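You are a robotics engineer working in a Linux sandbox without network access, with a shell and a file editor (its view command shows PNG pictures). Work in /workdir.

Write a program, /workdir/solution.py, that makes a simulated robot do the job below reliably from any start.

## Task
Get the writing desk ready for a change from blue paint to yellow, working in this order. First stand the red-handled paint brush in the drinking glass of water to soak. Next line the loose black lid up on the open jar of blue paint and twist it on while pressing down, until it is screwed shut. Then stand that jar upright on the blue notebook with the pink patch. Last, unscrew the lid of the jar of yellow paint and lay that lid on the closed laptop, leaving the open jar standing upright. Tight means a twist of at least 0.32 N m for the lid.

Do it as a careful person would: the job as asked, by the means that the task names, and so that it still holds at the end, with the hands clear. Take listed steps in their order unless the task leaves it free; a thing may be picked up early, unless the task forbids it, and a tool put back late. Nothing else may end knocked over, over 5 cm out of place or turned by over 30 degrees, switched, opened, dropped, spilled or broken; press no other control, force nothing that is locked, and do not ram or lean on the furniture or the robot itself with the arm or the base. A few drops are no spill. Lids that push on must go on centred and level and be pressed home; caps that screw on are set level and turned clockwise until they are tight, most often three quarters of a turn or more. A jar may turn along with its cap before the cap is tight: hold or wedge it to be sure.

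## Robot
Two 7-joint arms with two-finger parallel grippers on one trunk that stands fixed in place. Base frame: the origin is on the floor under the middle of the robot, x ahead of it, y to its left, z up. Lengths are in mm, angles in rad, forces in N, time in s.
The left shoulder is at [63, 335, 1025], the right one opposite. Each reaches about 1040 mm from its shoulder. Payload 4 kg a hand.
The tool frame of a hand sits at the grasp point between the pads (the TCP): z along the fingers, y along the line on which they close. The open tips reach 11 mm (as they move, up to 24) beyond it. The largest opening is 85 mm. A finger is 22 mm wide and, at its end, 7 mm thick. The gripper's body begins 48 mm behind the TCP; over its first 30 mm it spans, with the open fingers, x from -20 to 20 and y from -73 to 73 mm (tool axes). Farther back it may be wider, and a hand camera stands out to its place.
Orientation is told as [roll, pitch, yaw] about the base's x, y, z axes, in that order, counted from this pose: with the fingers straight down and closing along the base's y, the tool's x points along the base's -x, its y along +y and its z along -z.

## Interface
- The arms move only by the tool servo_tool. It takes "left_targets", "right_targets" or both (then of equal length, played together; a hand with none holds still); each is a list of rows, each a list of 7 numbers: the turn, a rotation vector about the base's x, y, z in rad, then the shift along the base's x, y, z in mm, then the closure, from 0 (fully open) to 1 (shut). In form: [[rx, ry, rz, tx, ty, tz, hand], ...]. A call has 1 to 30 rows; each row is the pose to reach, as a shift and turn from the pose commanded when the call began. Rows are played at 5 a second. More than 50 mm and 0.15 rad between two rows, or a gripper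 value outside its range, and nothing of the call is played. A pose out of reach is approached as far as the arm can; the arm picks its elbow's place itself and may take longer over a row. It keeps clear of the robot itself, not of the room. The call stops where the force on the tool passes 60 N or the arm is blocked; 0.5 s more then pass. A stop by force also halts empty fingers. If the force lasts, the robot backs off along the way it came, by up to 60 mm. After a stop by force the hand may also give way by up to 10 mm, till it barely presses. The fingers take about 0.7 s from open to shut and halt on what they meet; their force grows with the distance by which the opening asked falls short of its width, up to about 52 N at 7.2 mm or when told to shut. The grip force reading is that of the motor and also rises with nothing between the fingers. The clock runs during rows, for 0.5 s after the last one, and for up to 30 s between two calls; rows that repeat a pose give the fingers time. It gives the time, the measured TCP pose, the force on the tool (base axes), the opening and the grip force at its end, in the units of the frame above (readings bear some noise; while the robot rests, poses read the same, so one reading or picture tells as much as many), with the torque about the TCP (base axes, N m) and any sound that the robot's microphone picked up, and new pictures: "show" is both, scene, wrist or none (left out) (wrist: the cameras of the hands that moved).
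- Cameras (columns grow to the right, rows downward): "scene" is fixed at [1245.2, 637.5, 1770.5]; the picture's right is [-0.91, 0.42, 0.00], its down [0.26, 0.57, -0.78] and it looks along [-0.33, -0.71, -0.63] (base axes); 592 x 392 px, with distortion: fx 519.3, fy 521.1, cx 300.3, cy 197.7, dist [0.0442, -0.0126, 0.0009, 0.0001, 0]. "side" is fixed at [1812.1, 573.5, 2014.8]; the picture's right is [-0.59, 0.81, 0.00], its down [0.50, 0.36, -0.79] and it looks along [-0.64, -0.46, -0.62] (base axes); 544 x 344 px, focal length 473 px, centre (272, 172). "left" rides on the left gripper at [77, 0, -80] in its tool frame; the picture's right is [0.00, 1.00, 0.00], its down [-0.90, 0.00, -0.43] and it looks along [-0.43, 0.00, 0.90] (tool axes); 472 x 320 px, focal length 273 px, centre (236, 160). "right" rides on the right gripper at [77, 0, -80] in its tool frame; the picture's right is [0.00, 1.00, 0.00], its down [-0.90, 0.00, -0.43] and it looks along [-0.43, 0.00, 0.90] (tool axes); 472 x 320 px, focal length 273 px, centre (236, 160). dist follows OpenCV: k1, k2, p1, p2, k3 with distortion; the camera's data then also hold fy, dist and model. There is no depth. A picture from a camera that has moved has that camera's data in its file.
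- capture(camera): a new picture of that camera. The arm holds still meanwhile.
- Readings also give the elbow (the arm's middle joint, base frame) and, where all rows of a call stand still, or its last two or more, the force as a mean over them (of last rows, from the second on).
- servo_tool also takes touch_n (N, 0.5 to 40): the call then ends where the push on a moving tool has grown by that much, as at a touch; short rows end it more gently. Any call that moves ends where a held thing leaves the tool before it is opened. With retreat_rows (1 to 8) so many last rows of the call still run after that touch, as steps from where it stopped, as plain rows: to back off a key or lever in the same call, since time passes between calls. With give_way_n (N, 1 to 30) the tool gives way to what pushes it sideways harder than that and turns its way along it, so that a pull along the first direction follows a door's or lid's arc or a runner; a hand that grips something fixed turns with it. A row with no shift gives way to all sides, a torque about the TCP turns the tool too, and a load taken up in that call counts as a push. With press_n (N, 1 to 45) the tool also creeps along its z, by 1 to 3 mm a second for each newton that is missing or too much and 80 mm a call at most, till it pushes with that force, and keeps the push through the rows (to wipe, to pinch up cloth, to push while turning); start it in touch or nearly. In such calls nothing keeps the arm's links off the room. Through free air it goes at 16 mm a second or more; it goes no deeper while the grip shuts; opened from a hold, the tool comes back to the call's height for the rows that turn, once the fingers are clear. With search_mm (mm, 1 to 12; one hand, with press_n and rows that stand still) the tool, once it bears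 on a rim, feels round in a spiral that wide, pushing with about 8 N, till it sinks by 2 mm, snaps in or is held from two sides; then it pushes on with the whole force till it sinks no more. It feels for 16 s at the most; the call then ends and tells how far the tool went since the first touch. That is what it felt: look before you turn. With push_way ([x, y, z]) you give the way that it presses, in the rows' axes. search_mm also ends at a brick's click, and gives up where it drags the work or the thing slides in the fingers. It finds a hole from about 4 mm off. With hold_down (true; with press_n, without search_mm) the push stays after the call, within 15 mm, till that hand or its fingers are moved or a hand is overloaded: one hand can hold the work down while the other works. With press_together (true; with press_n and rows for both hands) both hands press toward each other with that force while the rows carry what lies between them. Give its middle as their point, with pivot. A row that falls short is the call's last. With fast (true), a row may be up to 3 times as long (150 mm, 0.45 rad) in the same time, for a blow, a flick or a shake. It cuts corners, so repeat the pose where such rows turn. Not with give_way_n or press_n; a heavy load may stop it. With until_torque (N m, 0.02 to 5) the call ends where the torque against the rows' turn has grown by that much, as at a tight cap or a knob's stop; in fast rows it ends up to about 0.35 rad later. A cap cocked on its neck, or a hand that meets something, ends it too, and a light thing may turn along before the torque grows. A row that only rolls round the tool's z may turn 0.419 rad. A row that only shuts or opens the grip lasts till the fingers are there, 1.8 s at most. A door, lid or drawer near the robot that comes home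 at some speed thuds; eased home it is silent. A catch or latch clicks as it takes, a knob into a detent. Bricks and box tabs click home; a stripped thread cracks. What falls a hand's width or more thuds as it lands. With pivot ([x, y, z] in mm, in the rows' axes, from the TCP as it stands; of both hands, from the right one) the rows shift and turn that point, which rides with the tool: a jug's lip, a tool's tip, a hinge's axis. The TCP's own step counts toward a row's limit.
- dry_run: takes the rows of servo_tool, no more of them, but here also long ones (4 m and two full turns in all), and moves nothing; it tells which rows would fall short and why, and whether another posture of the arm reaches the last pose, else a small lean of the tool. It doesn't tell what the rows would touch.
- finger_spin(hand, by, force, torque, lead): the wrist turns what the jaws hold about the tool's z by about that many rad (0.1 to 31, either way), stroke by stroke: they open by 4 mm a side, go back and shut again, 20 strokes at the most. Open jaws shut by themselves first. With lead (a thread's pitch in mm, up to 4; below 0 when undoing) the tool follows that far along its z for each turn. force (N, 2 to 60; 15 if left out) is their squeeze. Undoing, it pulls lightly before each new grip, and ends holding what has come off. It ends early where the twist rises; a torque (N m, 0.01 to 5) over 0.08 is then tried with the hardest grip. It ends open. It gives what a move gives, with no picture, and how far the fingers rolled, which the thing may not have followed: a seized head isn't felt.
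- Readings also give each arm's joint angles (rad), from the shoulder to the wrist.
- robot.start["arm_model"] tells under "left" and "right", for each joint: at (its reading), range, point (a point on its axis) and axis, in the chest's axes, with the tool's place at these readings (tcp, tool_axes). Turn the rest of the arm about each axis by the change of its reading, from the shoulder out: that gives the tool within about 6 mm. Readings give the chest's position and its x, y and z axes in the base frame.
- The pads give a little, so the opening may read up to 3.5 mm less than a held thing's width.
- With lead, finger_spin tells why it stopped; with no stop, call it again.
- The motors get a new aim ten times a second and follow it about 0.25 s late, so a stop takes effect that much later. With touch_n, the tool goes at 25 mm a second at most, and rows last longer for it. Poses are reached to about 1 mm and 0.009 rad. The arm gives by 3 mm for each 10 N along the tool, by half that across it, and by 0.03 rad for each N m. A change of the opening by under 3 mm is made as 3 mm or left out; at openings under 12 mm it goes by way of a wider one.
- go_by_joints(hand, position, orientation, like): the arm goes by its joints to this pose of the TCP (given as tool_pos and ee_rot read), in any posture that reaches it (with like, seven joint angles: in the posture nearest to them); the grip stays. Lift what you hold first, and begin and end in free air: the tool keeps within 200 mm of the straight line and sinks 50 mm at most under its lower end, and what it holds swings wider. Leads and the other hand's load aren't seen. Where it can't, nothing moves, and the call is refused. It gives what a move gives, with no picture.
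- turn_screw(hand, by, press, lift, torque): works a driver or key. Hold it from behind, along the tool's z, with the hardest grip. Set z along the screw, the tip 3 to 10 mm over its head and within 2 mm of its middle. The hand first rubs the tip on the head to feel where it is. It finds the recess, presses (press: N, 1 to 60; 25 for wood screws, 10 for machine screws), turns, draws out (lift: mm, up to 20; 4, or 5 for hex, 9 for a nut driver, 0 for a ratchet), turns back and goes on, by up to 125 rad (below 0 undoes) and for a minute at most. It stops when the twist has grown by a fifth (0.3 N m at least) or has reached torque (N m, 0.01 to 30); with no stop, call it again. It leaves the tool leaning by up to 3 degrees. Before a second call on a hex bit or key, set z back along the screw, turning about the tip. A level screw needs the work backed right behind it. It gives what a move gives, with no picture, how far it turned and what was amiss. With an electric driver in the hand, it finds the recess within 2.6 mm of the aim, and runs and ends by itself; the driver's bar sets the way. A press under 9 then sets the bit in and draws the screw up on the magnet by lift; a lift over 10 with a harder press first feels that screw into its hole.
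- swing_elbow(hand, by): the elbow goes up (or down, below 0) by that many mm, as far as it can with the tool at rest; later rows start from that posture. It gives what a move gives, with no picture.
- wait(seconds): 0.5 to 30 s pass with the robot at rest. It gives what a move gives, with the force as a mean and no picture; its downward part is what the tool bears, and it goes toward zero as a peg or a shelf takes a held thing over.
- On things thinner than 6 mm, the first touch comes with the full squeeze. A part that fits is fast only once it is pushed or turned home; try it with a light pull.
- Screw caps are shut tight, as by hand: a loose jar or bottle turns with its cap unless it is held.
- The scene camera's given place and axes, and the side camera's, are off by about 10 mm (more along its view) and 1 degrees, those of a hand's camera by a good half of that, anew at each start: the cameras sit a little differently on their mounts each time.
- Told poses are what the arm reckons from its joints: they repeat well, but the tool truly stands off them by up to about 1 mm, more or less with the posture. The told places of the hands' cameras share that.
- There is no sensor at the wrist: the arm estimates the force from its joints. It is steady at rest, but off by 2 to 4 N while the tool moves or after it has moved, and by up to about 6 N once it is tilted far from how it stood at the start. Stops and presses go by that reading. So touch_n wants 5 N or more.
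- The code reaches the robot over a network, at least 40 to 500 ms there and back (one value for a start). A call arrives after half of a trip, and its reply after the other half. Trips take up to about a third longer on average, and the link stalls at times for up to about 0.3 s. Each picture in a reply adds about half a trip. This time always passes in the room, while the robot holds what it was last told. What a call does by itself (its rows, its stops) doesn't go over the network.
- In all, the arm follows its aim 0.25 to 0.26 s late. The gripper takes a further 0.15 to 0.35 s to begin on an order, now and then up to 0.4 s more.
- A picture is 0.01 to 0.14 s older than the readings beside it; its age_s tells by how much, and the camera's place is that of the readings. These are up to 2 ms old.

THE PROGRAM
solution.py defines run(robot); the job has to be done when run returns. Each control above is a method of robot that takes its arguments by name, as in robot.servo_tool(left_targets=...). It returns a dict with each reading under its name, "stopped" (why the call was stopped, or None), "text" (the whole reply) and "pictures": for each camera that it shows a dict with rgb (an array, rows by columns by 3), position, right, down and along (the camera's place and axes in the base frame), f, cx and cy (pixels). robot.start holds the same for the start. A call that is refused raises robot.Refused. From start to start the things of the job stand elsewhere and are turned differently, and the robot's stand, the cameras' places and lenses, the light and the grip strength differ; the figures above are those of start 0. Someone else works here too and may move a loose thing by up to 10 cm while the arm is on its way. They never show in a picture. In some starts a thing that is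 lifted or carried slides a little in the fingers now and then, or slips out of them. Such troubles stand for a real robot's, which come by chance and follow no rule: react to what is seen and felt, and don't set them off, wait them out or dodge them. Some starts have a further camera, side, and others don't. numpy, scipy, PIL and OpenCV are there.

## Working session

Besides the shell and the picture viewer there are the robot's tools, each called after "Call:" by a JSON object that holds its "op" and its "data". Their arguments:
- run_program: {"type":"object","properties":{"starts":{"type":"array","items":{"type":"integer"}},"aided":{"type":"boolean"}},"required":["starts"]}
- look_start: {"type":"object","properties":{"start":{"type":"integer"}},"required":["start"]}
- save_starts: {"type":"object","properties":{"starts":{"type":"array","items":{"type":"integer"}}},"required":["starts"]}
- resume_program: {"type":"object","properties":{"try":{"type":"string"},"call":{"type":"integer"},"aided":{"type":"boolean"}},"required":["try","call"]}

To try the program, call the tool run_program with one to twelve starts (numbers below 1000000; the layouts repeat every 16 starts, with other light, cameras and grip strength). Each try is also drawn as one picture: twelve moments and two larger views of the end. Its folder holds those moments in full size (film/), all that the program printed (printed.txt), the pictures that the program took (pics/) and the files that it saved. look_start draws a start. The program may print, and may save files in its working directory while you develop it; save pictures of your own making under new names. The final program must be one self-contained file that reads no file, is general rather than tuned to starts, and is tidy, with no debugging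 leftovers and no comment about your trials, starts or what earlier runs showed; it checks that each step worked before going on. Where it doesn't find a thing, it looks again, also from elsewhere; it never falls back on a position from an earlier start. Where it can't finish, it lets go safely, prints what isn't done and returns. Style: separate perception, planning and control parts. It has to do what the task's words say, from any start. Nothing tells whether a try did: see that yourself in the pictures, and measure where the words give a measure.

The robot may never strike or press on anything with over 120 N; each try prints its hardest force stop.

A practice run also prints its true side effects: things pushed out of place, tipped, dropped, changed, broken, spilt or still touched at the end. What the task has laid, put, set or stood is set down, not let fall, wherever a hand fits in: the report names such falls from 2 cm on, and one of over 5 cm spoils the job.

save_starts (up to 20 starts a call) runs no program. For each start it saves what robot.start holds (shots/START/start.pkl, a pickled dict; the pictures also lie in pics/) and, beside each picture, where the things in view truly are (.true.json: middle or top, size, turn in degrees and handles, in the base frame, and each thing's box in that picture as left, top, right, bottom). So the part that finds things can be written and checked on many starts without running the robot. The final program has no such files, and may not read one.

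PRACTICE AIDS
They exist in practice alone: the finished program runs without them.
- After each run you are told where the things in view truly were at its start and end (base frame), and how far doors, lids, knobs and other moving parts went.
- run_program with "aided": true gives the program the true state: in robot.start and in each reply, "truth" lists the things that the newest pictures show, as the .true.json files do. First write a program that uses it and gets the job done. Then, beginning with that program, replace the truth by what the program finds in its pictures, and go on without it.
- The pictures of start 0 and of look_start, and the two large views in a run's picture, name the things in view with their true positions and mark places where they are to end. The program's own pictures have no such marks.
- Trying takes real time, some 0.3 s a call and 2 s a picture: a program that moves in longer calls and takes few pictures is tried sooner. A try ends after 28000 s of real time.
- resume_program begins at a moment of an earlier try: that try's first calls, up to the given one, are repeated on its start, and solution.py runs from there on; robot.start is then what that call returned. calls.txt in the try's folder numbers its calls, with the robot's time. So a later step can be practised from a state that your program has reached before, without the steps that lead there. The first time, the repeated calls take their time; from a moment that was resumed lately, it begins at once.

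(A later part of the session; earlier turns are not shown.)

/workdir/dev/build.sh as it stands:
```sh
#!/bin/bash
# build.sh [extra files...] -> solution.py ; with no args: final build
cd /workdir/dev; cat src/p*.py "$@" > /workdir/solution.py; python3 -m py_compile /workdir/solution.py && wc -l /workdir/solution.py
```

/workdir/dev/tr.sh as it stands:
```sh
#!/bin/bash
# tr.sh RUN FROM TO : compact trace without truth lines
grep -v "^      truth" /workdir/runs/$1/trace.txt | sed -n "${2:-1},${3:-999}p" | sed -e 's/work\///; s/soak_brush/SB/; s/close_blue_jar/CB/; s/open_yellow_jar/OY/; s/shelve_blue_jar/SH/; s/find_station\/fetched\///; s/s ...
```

```bash
cd /workdir/dev; ./build.sh; cat ../runs/054_start5161/printed.txt; ./tr.sh 054_start5161 | sed -n 20,110p | cut -c1-190; cat /tmp/m3.txt
```

```text
1834 /workdir/solution.py
18 422.2 OY/hold_jar/open_to R 2  [874.3 -189.3 1080.4] h14.9 t51.8 w66.4 F [-2 -2 1] Tz [-0.03] oTz [0.29] 
19 424.2 OY/hold_jar/travel/move R 6  [800.9 -203.4 931.6] h9.8 t12.2 w66.4 F [-0 -0 0] Tz [-0.04] oTz [0.24] 
20 OY/hold_jar/look_again/look right
   > find_again yellow_jar [822.1 -198.4 761.0] 0.0s
21 426.8 OY/hold_jar/move L 9  [816.4 -191.6 787.7] h134.9 t-84.8 w78.3 F [3 -1 -2] Tz [-0.07] oTz [-0.07] 
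22 428.9 OY/hold_jar/grasp/open_to L 2  [815.5 -192.6 788.8] h134.9 t-84.8 w59.7 g55 F [3 -1 -2] Tz [-0.09] oTz [-0.07] 
23 OY/hold_jar/look_again/look right
   > find_again yellow_jar [821.9 -198.5 761.0] 0.0s
24 430.6 OY/unscrew/travel/move R 4  [802.0 -193.1 931.6] h-15.1 t11.9 w66.4 F [-1 -0 -0] Tz [-0.10] oTz [-0.06] 
25 434.8 OY/unscrew/approach/move R 18 {'touch_n': 12} [821.4 -198.4 843.8] h-15.1 t11.9 w66.4 F [-1 -1 1] Tz [0.08] oTz [-0.04] 
26 436.7 OY/unscrew/grasp/open_to R 2  [821.2 -198.1 843.8] h-14.6 t11.8 w50.5 g54 F [-1 -0 0] Tz [0.09] oTz [-0.03] 
27 439.0 OY/unscrew/lid_holds/creep R 17 {'touch_n': 8} [821.7 -198.3 849.4] h-14.6 t11.9 w50.5 F [-1 0 -3] Tz [-0.12] oTz [0.06] @ 8: TOUCH
28 440.4 OY/unscrew/lid_holds/open_to R 2  [821.3 -198.1 849.1] h-14.6 t11.9 w61.3 F [-2 -0 0] Tz [0.02] oTz [-0.13] 
29 441.2 OY/unscrew/lid_holds/move L 1  [816.4 -192.8 788.7] h134.7 t-85.0 w59.7 F [4 -4 -3] Tz [0.08] oTz [0.02] 
30 442.2 OY/unscrew/regrip_lid/open_to R 2  [821.3 -198.1 849.1] h-14.6 t11.9 w61.3 F [-1 -0 0] Tz [0.02] oTz [0.07] 
31 443.0 OY/unscrew/regrip_lid R 1  [820.9 -197.5 854.8] h-14.6 t12.0 w61.3 F [-1 -1 1] Tz [-0.03] oTz [0.04] 
32 444.8 OY/unscrew/regrip_lid/move R 6  [820.3 -198.9 843.5] h-15.1 t12.0 w61.3 F [-1 -1 -0] Tz [-0.01] oTz [0.04] 
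33 446.9 OY/unscrew/regrip_lid/grasp/open_to R 2  [820.3 -198.3 843.6] h-15.0 t12.0 w50.0 g55 F [-1 -0 2] Tz [0.00] oTz [0.06] 
34 450.1 OY/unscrew/twist R 11 {'until_torque': 2.0} [821.1 -199.7 844.1] h34.5 t12.2 w50.0 F [-2 2 1] Tz [0.06] oTz [0.05] 
35 451.5 OY/unscrew/regrip_lid/open_to R 2  [820.9 -200.2 843.9] h34.8 t12.0 w61.3 F [-1 -1 0] Tz [0.06] oTz [0.15] 
36 452.4 OY/unscrew/regrip_lid R 1  [820.9 -200.2 848.7] h34.8 t12.0 w61.3 F [-1 0 0] Tz [-0.05] oTz [0.14] 
37 455.4 OY/unscrew/regrip_lid/move R 12  [820.5 -197.8 843.9] h-15.2 t12.2 w61.3 F [-1 -0 0] Tz [0.00] oTz [0.15] 
38 457.5 OY/unscrew/regrip_lid/grasp/open_to R 2  [820.4 -197.9 844.0] h-15.2 t12.2 w50.5 g56 F [-1 -0 1] Tz [0.01] oTz [0.15] 
39 460.3 OY/unscrew/twist R 11 {'until_torque': 2.0} [821.3 -199.6 844.5] h34.7 t12.4 w50.5 F [-1 -1 -0] Tz [-0.12] oTz [0.04] 
40 461.7 OY/unscrew/regrip_lid/open_to R 2  [821.0 -199.5 844.6] h34.7 t12.0 w61.3 F [-1 -0 0] Tz [0.17] oTz [0.03] 
41 462.5 OY/unscrew/regrip_lid R 1  [820.6 -199.3 850.2] h34.7 t12.0 w61.3 F [-1 1 -0] Tz [0.02] oTz [0.03] 
42 465.5 OY/unscrew/regrip_lid/move R 12  [820.6 -198.1 844.0] h-15.0 t12.0 w61.3 F [-2 -1 1] Tz [-0.03] oTz [0.06] 
43 467.6 OY/unscrew/regrip_lid/grasp/open_to R 2  [820.2 -198.0 844.6] h-15.0 t12.0 w50.5 g55 F [-1 -1 1] Tz [-0.07] oTz [0.06] 
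44 470.4 OY/unscrew/twist R 11 {'until_torque': 2.0} [821.1 -199.9 845.6] h35.2 t12.4 w50.5 F [-1 -0 0] Tz [-0.11] oTz [0.02] 
45 472.0 OY/unscrew/regrip_lid/open_to R 2  [821.1 -199.6 845.5] h35.2 t12.0 w61.3 F [-1 -0 0] Tz [-0.02] oTz [0.02] 
46 472.8 OY/unscrew/regrip_lid R 1  [820.9 -199.6 850.7] h35.2 t12.0 w61.3 F [-1 -0 1] Tz [0.11] oTz [0.02] 
47 475.8 OY/unscrew/regrip_lid/move R 12  [820.2 -198.6 845.4] h-15.2 t11.9 w61.3 F [-0 -0 1] Tz [-0.05] oTz [0.02] 
48 477.4 OY/unscrew/regrip_lid/grasp/open_to R 2  [820.2 -198.2 845.2] h-15.0 t12.0 w50.8 g54 F [1 -0 -1] Tz [-0.03] oTz [0.06] 
49 480.2 OY/unscrew/twist R 11 {'until_torque': 2.0} [821.1 -199.6 845.9] h34.9 t12.2 w50.8 F [-1 -1 -2] Tz [-0.08] oTz [0.06] 
50 481.6 OY/unscrew/regrip_lid/open_to R 2  [820.7 -200.1 845.4] h34.9 t12.2 w61.3 F [-1 0 0] Tz [0.12] oTz [0.01] 
51 482.4 OY/unscrew/regrip_lid R 1  [820.6 -200.2 849.4] h34.9 t12.1 w61.3 F [-2 -0 -1] Tz [-0.09] oTz [0.02] 
52 485.4 OY/unscrew/regrip_lid/move R 12  [820.6 -197.9 846.8] h-14.8 t12.0 w61.3 F [1 -0 0] Tz [-0.05] oTz [0.03] 
53 487.5 OY/unscrew/regrip_lid/grasp/open_to R 2  [820.5 -198.0 847.0] h-14.8 t12.0 w50.8 g56 F [1 -1 0] Tz [-0.05] oTz [0.04] 
54 490.3 OY/unscrew/twist R 11 {'until_torque': 2.0} [821.2 -199.2 847.3] h35.0 t12.1 w50.8 F [-3 0 0] Tz [-0.13] oTz [0.04] 
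55 491.7 OY/unscrew/regrip_lid/open_to R 2  [820.8 -198.9 847.1] h35.0 t11.9 w61.3 F [-1 1 -0] Tz [-0.05] oTz [-0.03] 
56 492.5 OY/unscrew/regrip_lid R 1  [820.7 -199.1 852.3] h35.0 t11.9 w61.3 F [-0 1 0] Tz [-0.04] oTz [-0.05] 
57 495.5 OY/unscrew/regrip_lid/move R 12  [820.7 -197.7 847.0] h-14.9 t12.3 w61.3 F [-0 2 0] Tz [-0.11] oTz [-0.05] 
58 497.6 OY/unscrew/regrip_lid/grasp/open_to R 2  [820.2 -198.2 847.0] h-14.8 t12.2 w50.8 g54 F [-2 -0 0] Tz [-0.01] oTz [-0.08] 
59 500.4 OY/unscrew/twist R 11 {'until_torque': 2.0} [820.8 -199.8 847.4] h35.1 t12.2 w50.8 F [-2 -0 0] Tz [0.05] oTz [-0.05] 
60 504.6 OY/unscrew/lid_holds/creep R 17 {'touch_n': 8} [820.9 -200.0 871.2] h35.1 t12.2 w50.8 F [-0 1 0] Tz [0.13] oTz [-0.05] 
61 OY/watched/look right
62 OY/watched scene
63 506.8 OY/watched/free_jar/open_to L 2  [816.4 -192.7 788.5] h134.7 t-84.9 w78.0 F [3 -2 -2] Tz [-0.05] oTz [0.13] 
64 509.7 OY/watched/free_jar/move L 8  [754.3 -128.3 794.6] h134.7 t-84.9 w78.0 F [4 -1 -1] Tz [-0.25] oTz [0.13] 
65 OY/watched/look right
   > plan_carry None 0.1s
   > plan_carry lid lid_grip h35 t12 lift16 to [651.4 -346.4 798.7] 1.6s
66 513.1 OY/carry/bring R 4  [800.9 -200.2 887.2] h35.0 t12.0 w50.8 F [0 -0 0] Tz [-0.11] oTz [-0.25] 
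67 514.5 OY/carry/bring R 4  [761.5 -199.2 887.9] h35.0 t12.2 w50.8 F [-2 1 -1] Tz [-0.01] oTz [-0.23] 
68 515.9 OY/carry/bring R 4  [741.3 -199.2 887.6] h25.2 t12.2 w50.8 F [-1 0 -0] Tz [0.08] oTz [-0.23] 
69 517.3 OY/carry/bring R 4  [740.9 -198.5 888.3] h5.2 t12.0 w50.8 F [-1 0 1] Tz [0.04] oTz [-0.23] 
70 518.9 OY/carry/bring R 4  [741.2 -198.5 887.5] h-14.8 t12.4 w50.8 F [-0 -0 -0] Tz [0.02] oTz [-0.21] 
71 520.4 OY/carry/bring R 4  [731.1 -208.4 887.8] h-25.2 t11.8 w50.8 F [1 -1 -0] Tz [-0.05] oTz [-0.23] 
72 521.8 OY/carry/bring R 4  [710.4 -228.5 887.5] h-24.9 t12.1 w50.8 F [0 -1 -1] Tz [0.04] oTz [-0.22] 
73 523.2 OY/carry/bring R 4  [691.6 -247.0 888.0] h-24.9 t12.1 w50.8 F [0 -1 -0] Tz [-0.08] oTz [-0.23] 
74 524.6 OY/carry/bring R 4  [671.5 -267.4 887.4] h-24.9 t12.0 w50.8 F [0 -0 1] Tz [-0.07] oTz [-0.22] 
75 526.0 OY/carry/bring R 4  [661.3 -277.0 865.0] h-24.8 t12.2 w50.8 F [-0 0 2] Tz [-0.06] oTz [-0.24] 
76 527.5 OY/carry/bring R 4  [661.3 -276.9 820.8] h-24.9 t12.1 w50.8 F [-1 1 2] Tz [0.05] oTz [-0.23] 
77 528.9 OY/carry/bring R 4  [651.9 -287.3 799.4] h-25.3 t11.9 w50.8 F [-1 1 -1] Tz [-0.11] oTz [-0.21] 
78 530.3 OY/carry/bring R 4  [651.5 -327.3 798.6] h-24.9 t11.9 w50.8 F [1 0 -0] Tz [0.02] oTz [-0.21] 
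79 531.3 OY/carry/bring R 2  [650.5 -345.5 798.0] h-24.8 t12.4 w50.8 F [-0 0 1] Tz [0.04] oTz [-0.21] 
80 533.1 OY/carry/touch_down/creep R 6 {'touch_n': 6} [651.0 -345.6 790.9] h-24.8 t12.4 w50.8 F [-1 -0 -0] Tz [0.12] oTz [-0.22] 
81 533.9 OY/carry/touch_down/creep R 1  [650.5 -345.3 789.7] h-24.8 t12.4 w50.8 F [-0 1 -1] Tz [0.03] oTz [-0.22] 
82 534.7 OY/carry/touch_down/creep R 1  [650.7 -345.3 788.4] h-24.8 t12.4 w50.8 F [0 1 0] Tz [0.05] oTz [-0.22] 
83 535.5 OY/carry/touch_down/creep R 1  [650.6 -345.2 787.2] h-24.8 t12.4 w50.8 F [-0 1 1] Tz [-0.05] oTz [-0.22] 
84 536.5 OY/carry/touch_down/creep R 1  [650.8 -344.8 786.7] h-24.8 t12.4 w50.8 F [1 2 1] Tz [0.08] oTz [-0.22] 
85 537.3 OY/carry/touch_down/creep R 1  [651.1 -344.8 786.7] h-24.8 t12.5 w50.8 F [1 2 2] Tz [0.10] oTz [-0.22] 
86 538.2 OY/carry/touch_down/creep R 2  [650.8 -345.2 787.1] h-24.8 t12.4 w50.8 F [1 2 1] Tz [0.04] oTz [-0.22] 
87 539.6 OY/carry/release/open_to R 2  [650.8 -345.1 787.0] h-24.8 t12.4 w66.4 F [1 0 -0] Tz [0.06] oTz [-0.22] 
88 541.9 OY/carry/release/move R 8  [633.7 -338.0 875.4] h-24.8 t12.5 w66.4 F [0 1 0] Tz [-0.11] oTz [-0.23] 
   > plan_carry lid lid_grip h-10 t48 lift101 to [972.3 -62.1 826.5] 3.3s
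89 546.2 OY/lay_lid/carry/take/open_to R 2  [633.7 -337.8 874.9] h-24.8 t12.4 w66.4 F [0 1 0] Tz [-0.11] oTz [-0.22] 
90 548.6 OY/lay_lid/carry/take/travel/move R 6  [578.7 -331.6 846.2] h-9.9 t47.8 w66.4 F [0 -2 1] Tz [0.04] oTz [-0.19] 
91 OY/lay_lid/carry/take/look_again/look right
   > find_again lid [653.9 -345.9 761.0] 0.0s
92 553.2 OY/lay_lid/carry/take/approach/move R 19 {'touch_n': 12} [646.0 -344.8 785.1] h-10.3 t48.1 w66.4 F [-0 -1 2] Tz [-0.02] oTz [-0.19] 
93 554.8 OY/lay_lid/carry/take/grasp/open_to R 2  [645.6 -345.7 785.3] h-10.2 t48.1 w50.0 g55 F [-1 -2 2] Tz [0.10] oTz [-0.20] 
94 555.8 OY/lay_lid/carry/take/move R 2  [646.0 -343.9 797.2] h-10.2 t48.1 w50.0 F [0 -1 2] Tz [-0.03] oTz [-0.20] 
95 557.2 OY/lay_lid/carry/bring R 4  [645.5 -344.1 841.8] h-10.2 t48.1 w50.0 F [0 -1 2] Tz [0.03] oTz [-0.18] 
96 558.6 OY/lay_lid/carry/bring R 4  [646.4 -343.8 886.5] h-10.2 t48.1 w50.0 F [-1 -1 2] Tz [-0.13] oTz [-0.18] 
97 560.0 OY/lay_lid/carry/bring R 4  [644.4 -304.4 886.5] h-9.7 t48.1 w50.0 F [-1 -2 2] Tz [0.06] oTz [-0.18] 
98 561.4 OY/lay_lid/carry/bring R 4  [645.6 -302.4 886.3] h-30.0 t47.8 w50.0 F [0 -2 0] Tz [0.08] oTz [-0.16] 
99 562.8 OY/lay_lid/carry/bring R 4  [656.7 -290.7 886.4] h-40.1 t47.8 w50.0 F [-0 -2 0] Tz [0.04] oTz [-0.18] 
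100 564.2 OY/lay_lid/carry/bring R 4  [676.1 -271.5 886.0] h-40.1 t48.1 w50.0 F [-1 -2 0] Tz [-0.03] oTz [-0.17] 
101 565.6 OY/lay_lid/carry/bring R 4  [696.1 -251.8 886.7] h-40.0 t48.3 w50.0 F [1 -1 3] Tz [-0.16] oTz [-0.16] 
102 567.0 OY/lay_lid/carry/bring R 4  [715.9 -231.0 887.4] h-40.1 t47.8 w50.0 F [-0 -1 1] Tz [-0.08] oTz [-0.17] 
1104 L0 g(389,143) b(351,287) [blue jar t12 z41>(351,63)] lean-57 [blue jar t8 z35>(142,131)] [lid lid t6 z16>(313,75)] [lid lid t48 z101>(615,294)] DONE 23s
1105 L1 g(451,194) b(426,291) [blue neck t20 z12>(357,77)] lean-39 [blue jar t0 z35>(135,122)] [lid lid t36 z16>(715,63)] DONE 9s
1106 L2 g(316,255) b(422,111) [blue jar t0 z12>(422,81)] lean-73 [blue jar t0 z35>(129,122)] [lid lid t36 z16>(669,154)] DONE 10s
1107 L3 g(441,275) b(423,83) lean-17 [blue jar t0 z35>(131,139)] [yell jar t0 z12>(514,75)] [lid lid t0 z16>(446,74)] [lid lid t36 z41>(721,141)] DONE 16s
1108 L4 g(334,209) b(408,305) [blue neck t32 z12>(422,76)] lean-27 [blue jar t0 z35>(143,135)] [lid lid t12 z16>(437,76)] [lid lid t44 z41>(672,156)] DONE 13s
1109 L5 g(335,267) b(337,158) [blue jar t8 z12>(366,75)] lean-31 [blue jar t0 z35>(142,131)] [lid lid t6 z16>(496,216)] DONE 12s
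1110 L6 g(319,268) b(390,134) [blue jar t0 z12>(392,78)] lean-84 [blue jar t0 z35>(140,134)] [lid lid t30 z16>(639,132)] DONE 10s
1111 L7 g(320,180) b(361,47) lean-41 (way rL 0s +333) [blue jar t0 z35>(136,134)] [lid lid t24 z17>(495,252)] DONE 9s
1112 L8 g(334,202) b(427,150) [blue jar t8 z12>(385,80)] lean-1 [blue jar t0 z35>(134,134)] [lid lid t30 z16>(616,158)] DONE 10s
1113 L9 g(385,126) b(390,290) [lid lid t8 z35>(155,123)] [blue jar t20 z12>(263,81)] lean-51 [blue jar t0 z35>(135,139)] [lid lid t18 z16>(298,81)] [lid lid t48 z101>(712,105)] DONE 19s
1114 L10 g(505,273) b(386,145) [blue jar t0 z12>(385,76)] lean-10 [blue jar t0 z35>(130,130)] [lid lid t6 z16>(440,78)] [lid lid t60 z101>(753,184)] DONE 12s
1115 L11 g(390,139) b(361,275) [blue jar t12 z41>(348,64)] lean-36 [blue jar t8 z35>(139,134)] [lid lid t30 z16>(667,97)] DONE 22s
1116 L12 g(334,282) b(409,91) lean-74 [blue jar t0 z35>(129,136)] [yell jar t4 z12>(495,84)] [lid lid t6 z16>(425,71)] [lid lid t48 z41>(699,206)] DONE 15s
1117 L13 g(337,284) b(505,168) [blue jar t24 z12>(381,85)] lean-70 [blue jar t0 z35>(144,126)] [lid lid t36 z17>(649,105)] DONE 9s
1118 L14 g(358,242) b(500,244) [blue jar t16 z12>(373,74)] lean-28 [blue jar t0 z35>(134,130)] [lid lid t36 z16>(694,147)] DONE 10s
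1119 L15 g(342,279) b(378,134) [blue jar t0 z12>(375,80)] lean-68 [blue jar t0 z35>(137,135)] [yell jar t12 z12>(499,86)] [lid lid t36 z17>(524,280)] DONE 12s
1120 L0 g(385,151) b(344,295) [blue jar t12 z41>(346,59)] lean-53 [blue jar t8 z35>(135,127)] [lid lid t6 z16>(315,77)] [lid lid t48 z101>(605,307)] DONE 20s
1121 L1 g(451,199) b(425,296) [lid lid t0 z35>(155,119)] [glas glass t72 z12>(438,173)] [blue jar t20 z12>(295,87)] lean-34 [blue jar t0 z35>(128,129)] [lid lid t36 z16>(717,66)] DONE 21s
1122 L2 g(321,252) b(422,105) [blue jar t0 z12>(411,77)] lean-71 [blue jar t0 z35>(130,131)] [lid lid t36 z16>(686,106)] DONE 10s
1123 L3 g(441,257) b(419,65) lean-23 [blue jar t0 z35>(137,135)] [lid lid t6 z16>(438,70)] [lid lid t36 z41>(714,124)] DONE 15s
1124 L4 g(329,211) b(402,308) [lid lid t0 z35>(152,114)] [glas glass t72 z12>(302,183)] [blue jar t28 z12>(371,73)] lean-19 [blue jar t0 z35>(135,128)] [lid lid t12 z16>(436,80)] [lid lid t44 z41>(672,145)] DONE 26s
1125 L5 g(337,259) b(338,150) [blue jar t8 z12>(370,80)] lean-34 [blue jar t0 z35>(145,119)] [lid lid t6 z16>(498,205)] DONE 11s
1126 L6 g(319,265) b(389,131) [blue jar t0 z12>(389,74)] lean-89 [blue jar t0 z35>(136,130)] [lid lid t30 z17>(638,138)] DONE 11s
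1127 L7 g(325,186) b(368,53) lean-41 (way rL 0s +334) [blue jar t0 z35>(145,126)] [lid lid t24 z16>(497,263)] DONE 9s
1128 L8 g(339,198) b(431,146) [blue jar t8 z12>(387,75)] lean-33 [blue jar t0 z35>(134,132)] [lid lid t30 z16>(634,151)] DONE 11s
1129 L9 g(388,116) b(393,280) [lid lid t8 z35>(153,114)] [blue jar t20 z12>(269,83)] lean-33 [blue jar t0 z35>(130,125)] [lid lid t12 z16>(289,81)] [lid lid t48 z101>(716,94)] DONE 18s
1130 L10 g(498,282) b(382,152) [blue jar t0 z12>(384,82)] lean-6 [blue jar t0 z35>(130,128)] [lid lid t6 z17>(436,94)] [lid lid t60 z101>(749,200)] DONE 12s
1131 L11 g(383,137) b(356,273) [blue jar t12 z41>(343,62)] lean-62 [blue jar t20 z12>(398,61)] [blue jar t20 z35>(133,132)] [lid lid t30 z16>(672,80)] DONE 21s
1132 L12 g(336,279) b(410,87) lean-57 [blue jar t0 z35>(130,142)] [lid lid t6 z17>(426,90)] [lid lid t48 z41>(699,198)] DONE 11s
1133 L13 g(336,279) b(504,162) [blue jar t20 z12>(381,78)] lean-79 [blue jar t0 z35>(131,133)] [lid lid t36 z16>(649,99)] DONE 9s
1134 L14 g(364,252) b(507,257) [blue jar t16 z12>(382,75)] lean-10 [blue jar t0 z35>(143,130)] [lid lid t36 z16>(693,170)] DONE 11s
1135 L15 g(338,271) b(373,125) [blue jar t0 z12>(378,84)] lean-32 [blue jar t0 z35>(126,138)] [lid lid t36 z16>(513,270)] DONE 8s
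1136 L0 g(385,152) b(345,296) [blue jar t12 z41>(346,58)] lean-44 [blue jar t8 z35>(137,127)] [lid lid t6 z16>(312,78)] [lid lid t48 z101>(602,310)] DONE 21s
1137 L1 g(448,200) b(423,297) [lid lid t0 z35>(150,123)] [glas glass t72 z12>(436,173)] [blue jar t20 z12>(299,85)] lean-43 [blue jar t0 z35>(132,127)] [lid lid t36 z17>(713,71)] DONE 17s
1138 L2 g(324,257) b(428,112) [blue jar t0 z12>(427,86)] lean-69 [blue jar t0 z35>(134,128)] [lid lid t36 z16>(678,143)] DONE 10s
1139 L3 g(442,266) b(420,74) lean-19 [blue jar t0 z35>(140,133)] [lid lid t6 z17>(439,76)] [lid lid t36 z41>(715,143)] DONE 12s
1140 L4 g(321,209) b(395,306) [lid lid t0 z35>(144,125)] [glas glass t72 z12>(294,180)] [blue jar t28 z12>(365,69)] lean-52 [blue jar t0 z35>(127,138)] [lid lid t12 z17>(433,77)] [lid lid t44 z41>(666,144)] DONE 22s
1141 L5 g(328,271) b(330,162) [blue jar t8 z12>(356,77)] lean-67 [blue jar t0 z35>(131,134)] [lid lid t6 z17>(492,216)] DONE 12s
1142 L6 g(318,268) b(389,134) [blue jar t0 z12>(388,78)] lean-68 [blue jar t0 z35>(136,133)] [lid lid t30 z16>(647,128)] DONE 10s
1143 L7 g(318,190) b(362,58) lean-45 [blue jar t0 z35>(127,143)] [lid lid t24 z16>(503,262)] DONE 9s
1144 L8 g(341,195) b(433,142) [blue jar t8 z12>(389,85)] lean-18 [blue jar t8 z35>(136,125)] [lid lid t24 z17>(427,79)] [lid lid t24 z41>(609,134)] DONE 17s
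1145 L9 g(383,120) b(390,283) [lid lid t8 z35>(151,108)] [blue jar t20 z12>(264,87)] lean-27 [blue jar t0 z35>(136,130)] [lid lid t12 z72>(297,73)] REACH [lid lid t48 z157>(711,83)] DONE 17s
1146 L10 g(499,279) b(381,151) [blue jar t0 z12>(384,84)] lean-21 [blue jar t0 z35>(132,128)] [lid lid t6 z16>(432,87)] [lid lid t60 z101>(743,193)] DONE 10s
1147 L11 g(385,137) b(357,272) [lid lid t4 z35>(152,121)] [blue jar t8 z12>(257,79)] lean-19 [blue jar t0 z35>(131,135)] [lid lid t30 z16>(663,95)] DONE 15s
1148 L12 g(337,272) b(410,80) lean-66 [blue jar t0 z35>(143,122)] [lid lid t6 z17>(426,83)] [lid lid t48 z41>(699,191)] DONE 9s
1149 L13 g(332,287) b(501,173) [blue neck t20 z12>(415,73)] lean-83 [blue jar t0 z35>(135,131)] [yell jar t12 z12>(507,74)] [lid lid t36 z16>(645,113)] DONE 11s
1150 L14 g(364,251) b(507,253) [blue jar t16 z12>(384,85)] lean-26 [blue jar t0 z35>(133,142)] [lid lid t36 z16>(691,156)] DONE 10s
1151 L15 g(347,271) b(381,125) [blue jar t0 z12>(383,83)] lean-72 [blue jar t0 z35>(143,138)] [lid lid t36 z16>(510,282)] DONE 8s
1152 L0 g(391,145) b(353,289) [blue jar t12 z41>(352,65)] lean-40 [blue jar t20 z35>(142,135)] [lid lid t6 z17>(306,78)] [lid lid t48 z101>(610,295)] DONE 22s
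1153 L1 g(450,204) b(424,301) [lid lid t0 z35>(156,122)] [glas glass t72 z12>(437,180)] [blue neck t20 z12>(299,74)] lean-33 [blue jar t0 z35>(131,136)] [lid lid t36 z17>(719,73)] DONE 19s
1154 L2 g(315,250) b(419,104) [blue jar t0 z12>(416,76)] lean-62 [blue jar t0 z35>(136,132)] [lid lid t36 z16>(668,136)] DONE 9s
1155 L3 g(444,264) b(422,72) lean-1 [blue jar t0 z35>(143,139)] [lid lid t6 z16>(442,75)] [lid lid t36 z41>(719,129)] DONE 11s
1156 L4 g(332,204) b(407,300) [blue neck t32 z12>(421,72)] lean-30 [blue jar t0 z35>(139,130)] [lid lid t12 z16>(439,72)] [lid lid t40 z41>(661,126)] DONE 11s
1157 L5 g(322,267) b(326,158) [blue jar t8 z12>(365,75)] lean-57 [blue jar t0 z35>(128,129)] [lid lid t6 z17>(488,215)] DONE 11s
1158 L6 g(318,267) b(389,133) [blue jar t0 z12>(391,87)] lean-101 [blue jar t0 z35>(137,130)] [lid lid t30 z17>(649,131)] DONE 11s
1159 L7 g(317,184) b(360,51) lean-21 (way rL 0s +333) [blue jar t0 z35>(135,137)] [lid lid t24 z16>(491,258)] DONE 8s
1160 L8 g(335,201) b(428,150) [blue jar t8 z12>(385,83)] lean-29 [blue jar t8 z35>(135,125)] [lid lid t24 z16>(421,89)] [lid lid t24 z41>(604,145)] DONE 17s
1161 L9 g(389,120) b(396,284) [lid lid t0 z35>(155,122)] [blue jar t20 z12>(271,87)] lean-21 [blue jar t4 z35>(130,129)] [lid lid t18 z73>(312,75)] [lid lid t48 z101>(712,114)] DONE 17s
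1162 L10 g(499,284) b(383,154) [blue jar t0 z12>(384,82)] lean2 [blue jar t0 z35>(133,136)] [lid lid t6 z16>(436,93)] [lid lid t60 z101>(762,185)] DONE 11s
1163 L11 g(377,148) b(348,283) [blue jar t12 z41>(334,71)] lean-76 [blue jar t8 z35>(122,140)] [yell jar t4 z12>(503,70)] [lid lid t30 z17>(669,95)] DONE 17s
1164 L12 g(334,277) b(408,85) lean-90 [blue jar t0 z35>(131,128)] [lid lid t6 z16>(439,76)] [lid lid t48 z41>(699,198)] DONE 12s
1165 L13 g(340,280) b(508,165) [blue jar t24 z12>(382,82)] lean-65 [blue jar t0 z35>(146,135)] [lid lid t36 z16>(654,102)] DONE 8s
1166 L14 g(361,245) b(504,249) [blue jar t16 z12>(377,82)] lean-5 [blue jar t0 z35>(140,124)] [lid lid t36 z16>(697,152)] DONE 10s
1167 L15 g(347,273) b(384,127) [blue jar t0 z12>(384,84)] lean-55 [blue jar t0 z35>(145,125)] [lid lid t36 z17>(513,288)] DONE 8s
```

View /workdir/runs/054_start5161/film.png

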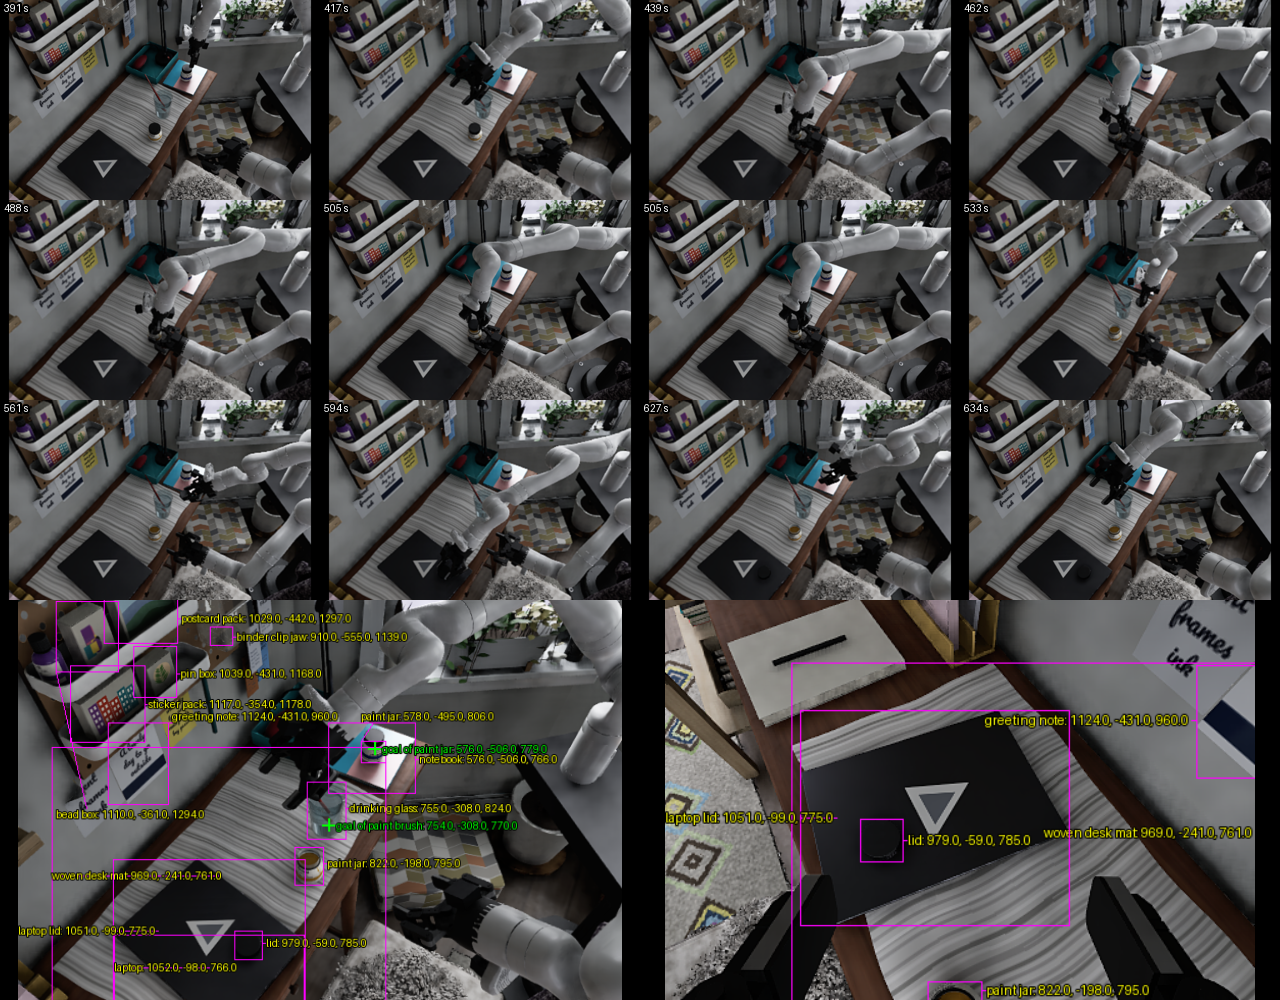

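```bash
cd /workdir/dev; ./build.sh; cp ../solution.py final_v4.py; awk 'length>120' ../solution.py | wc -l; python3 -m pyflakes ../solution.py 2>&1 | head
```

```text
1834 /workdir/solution.py
0
python3.13: No module named pyflakes
```

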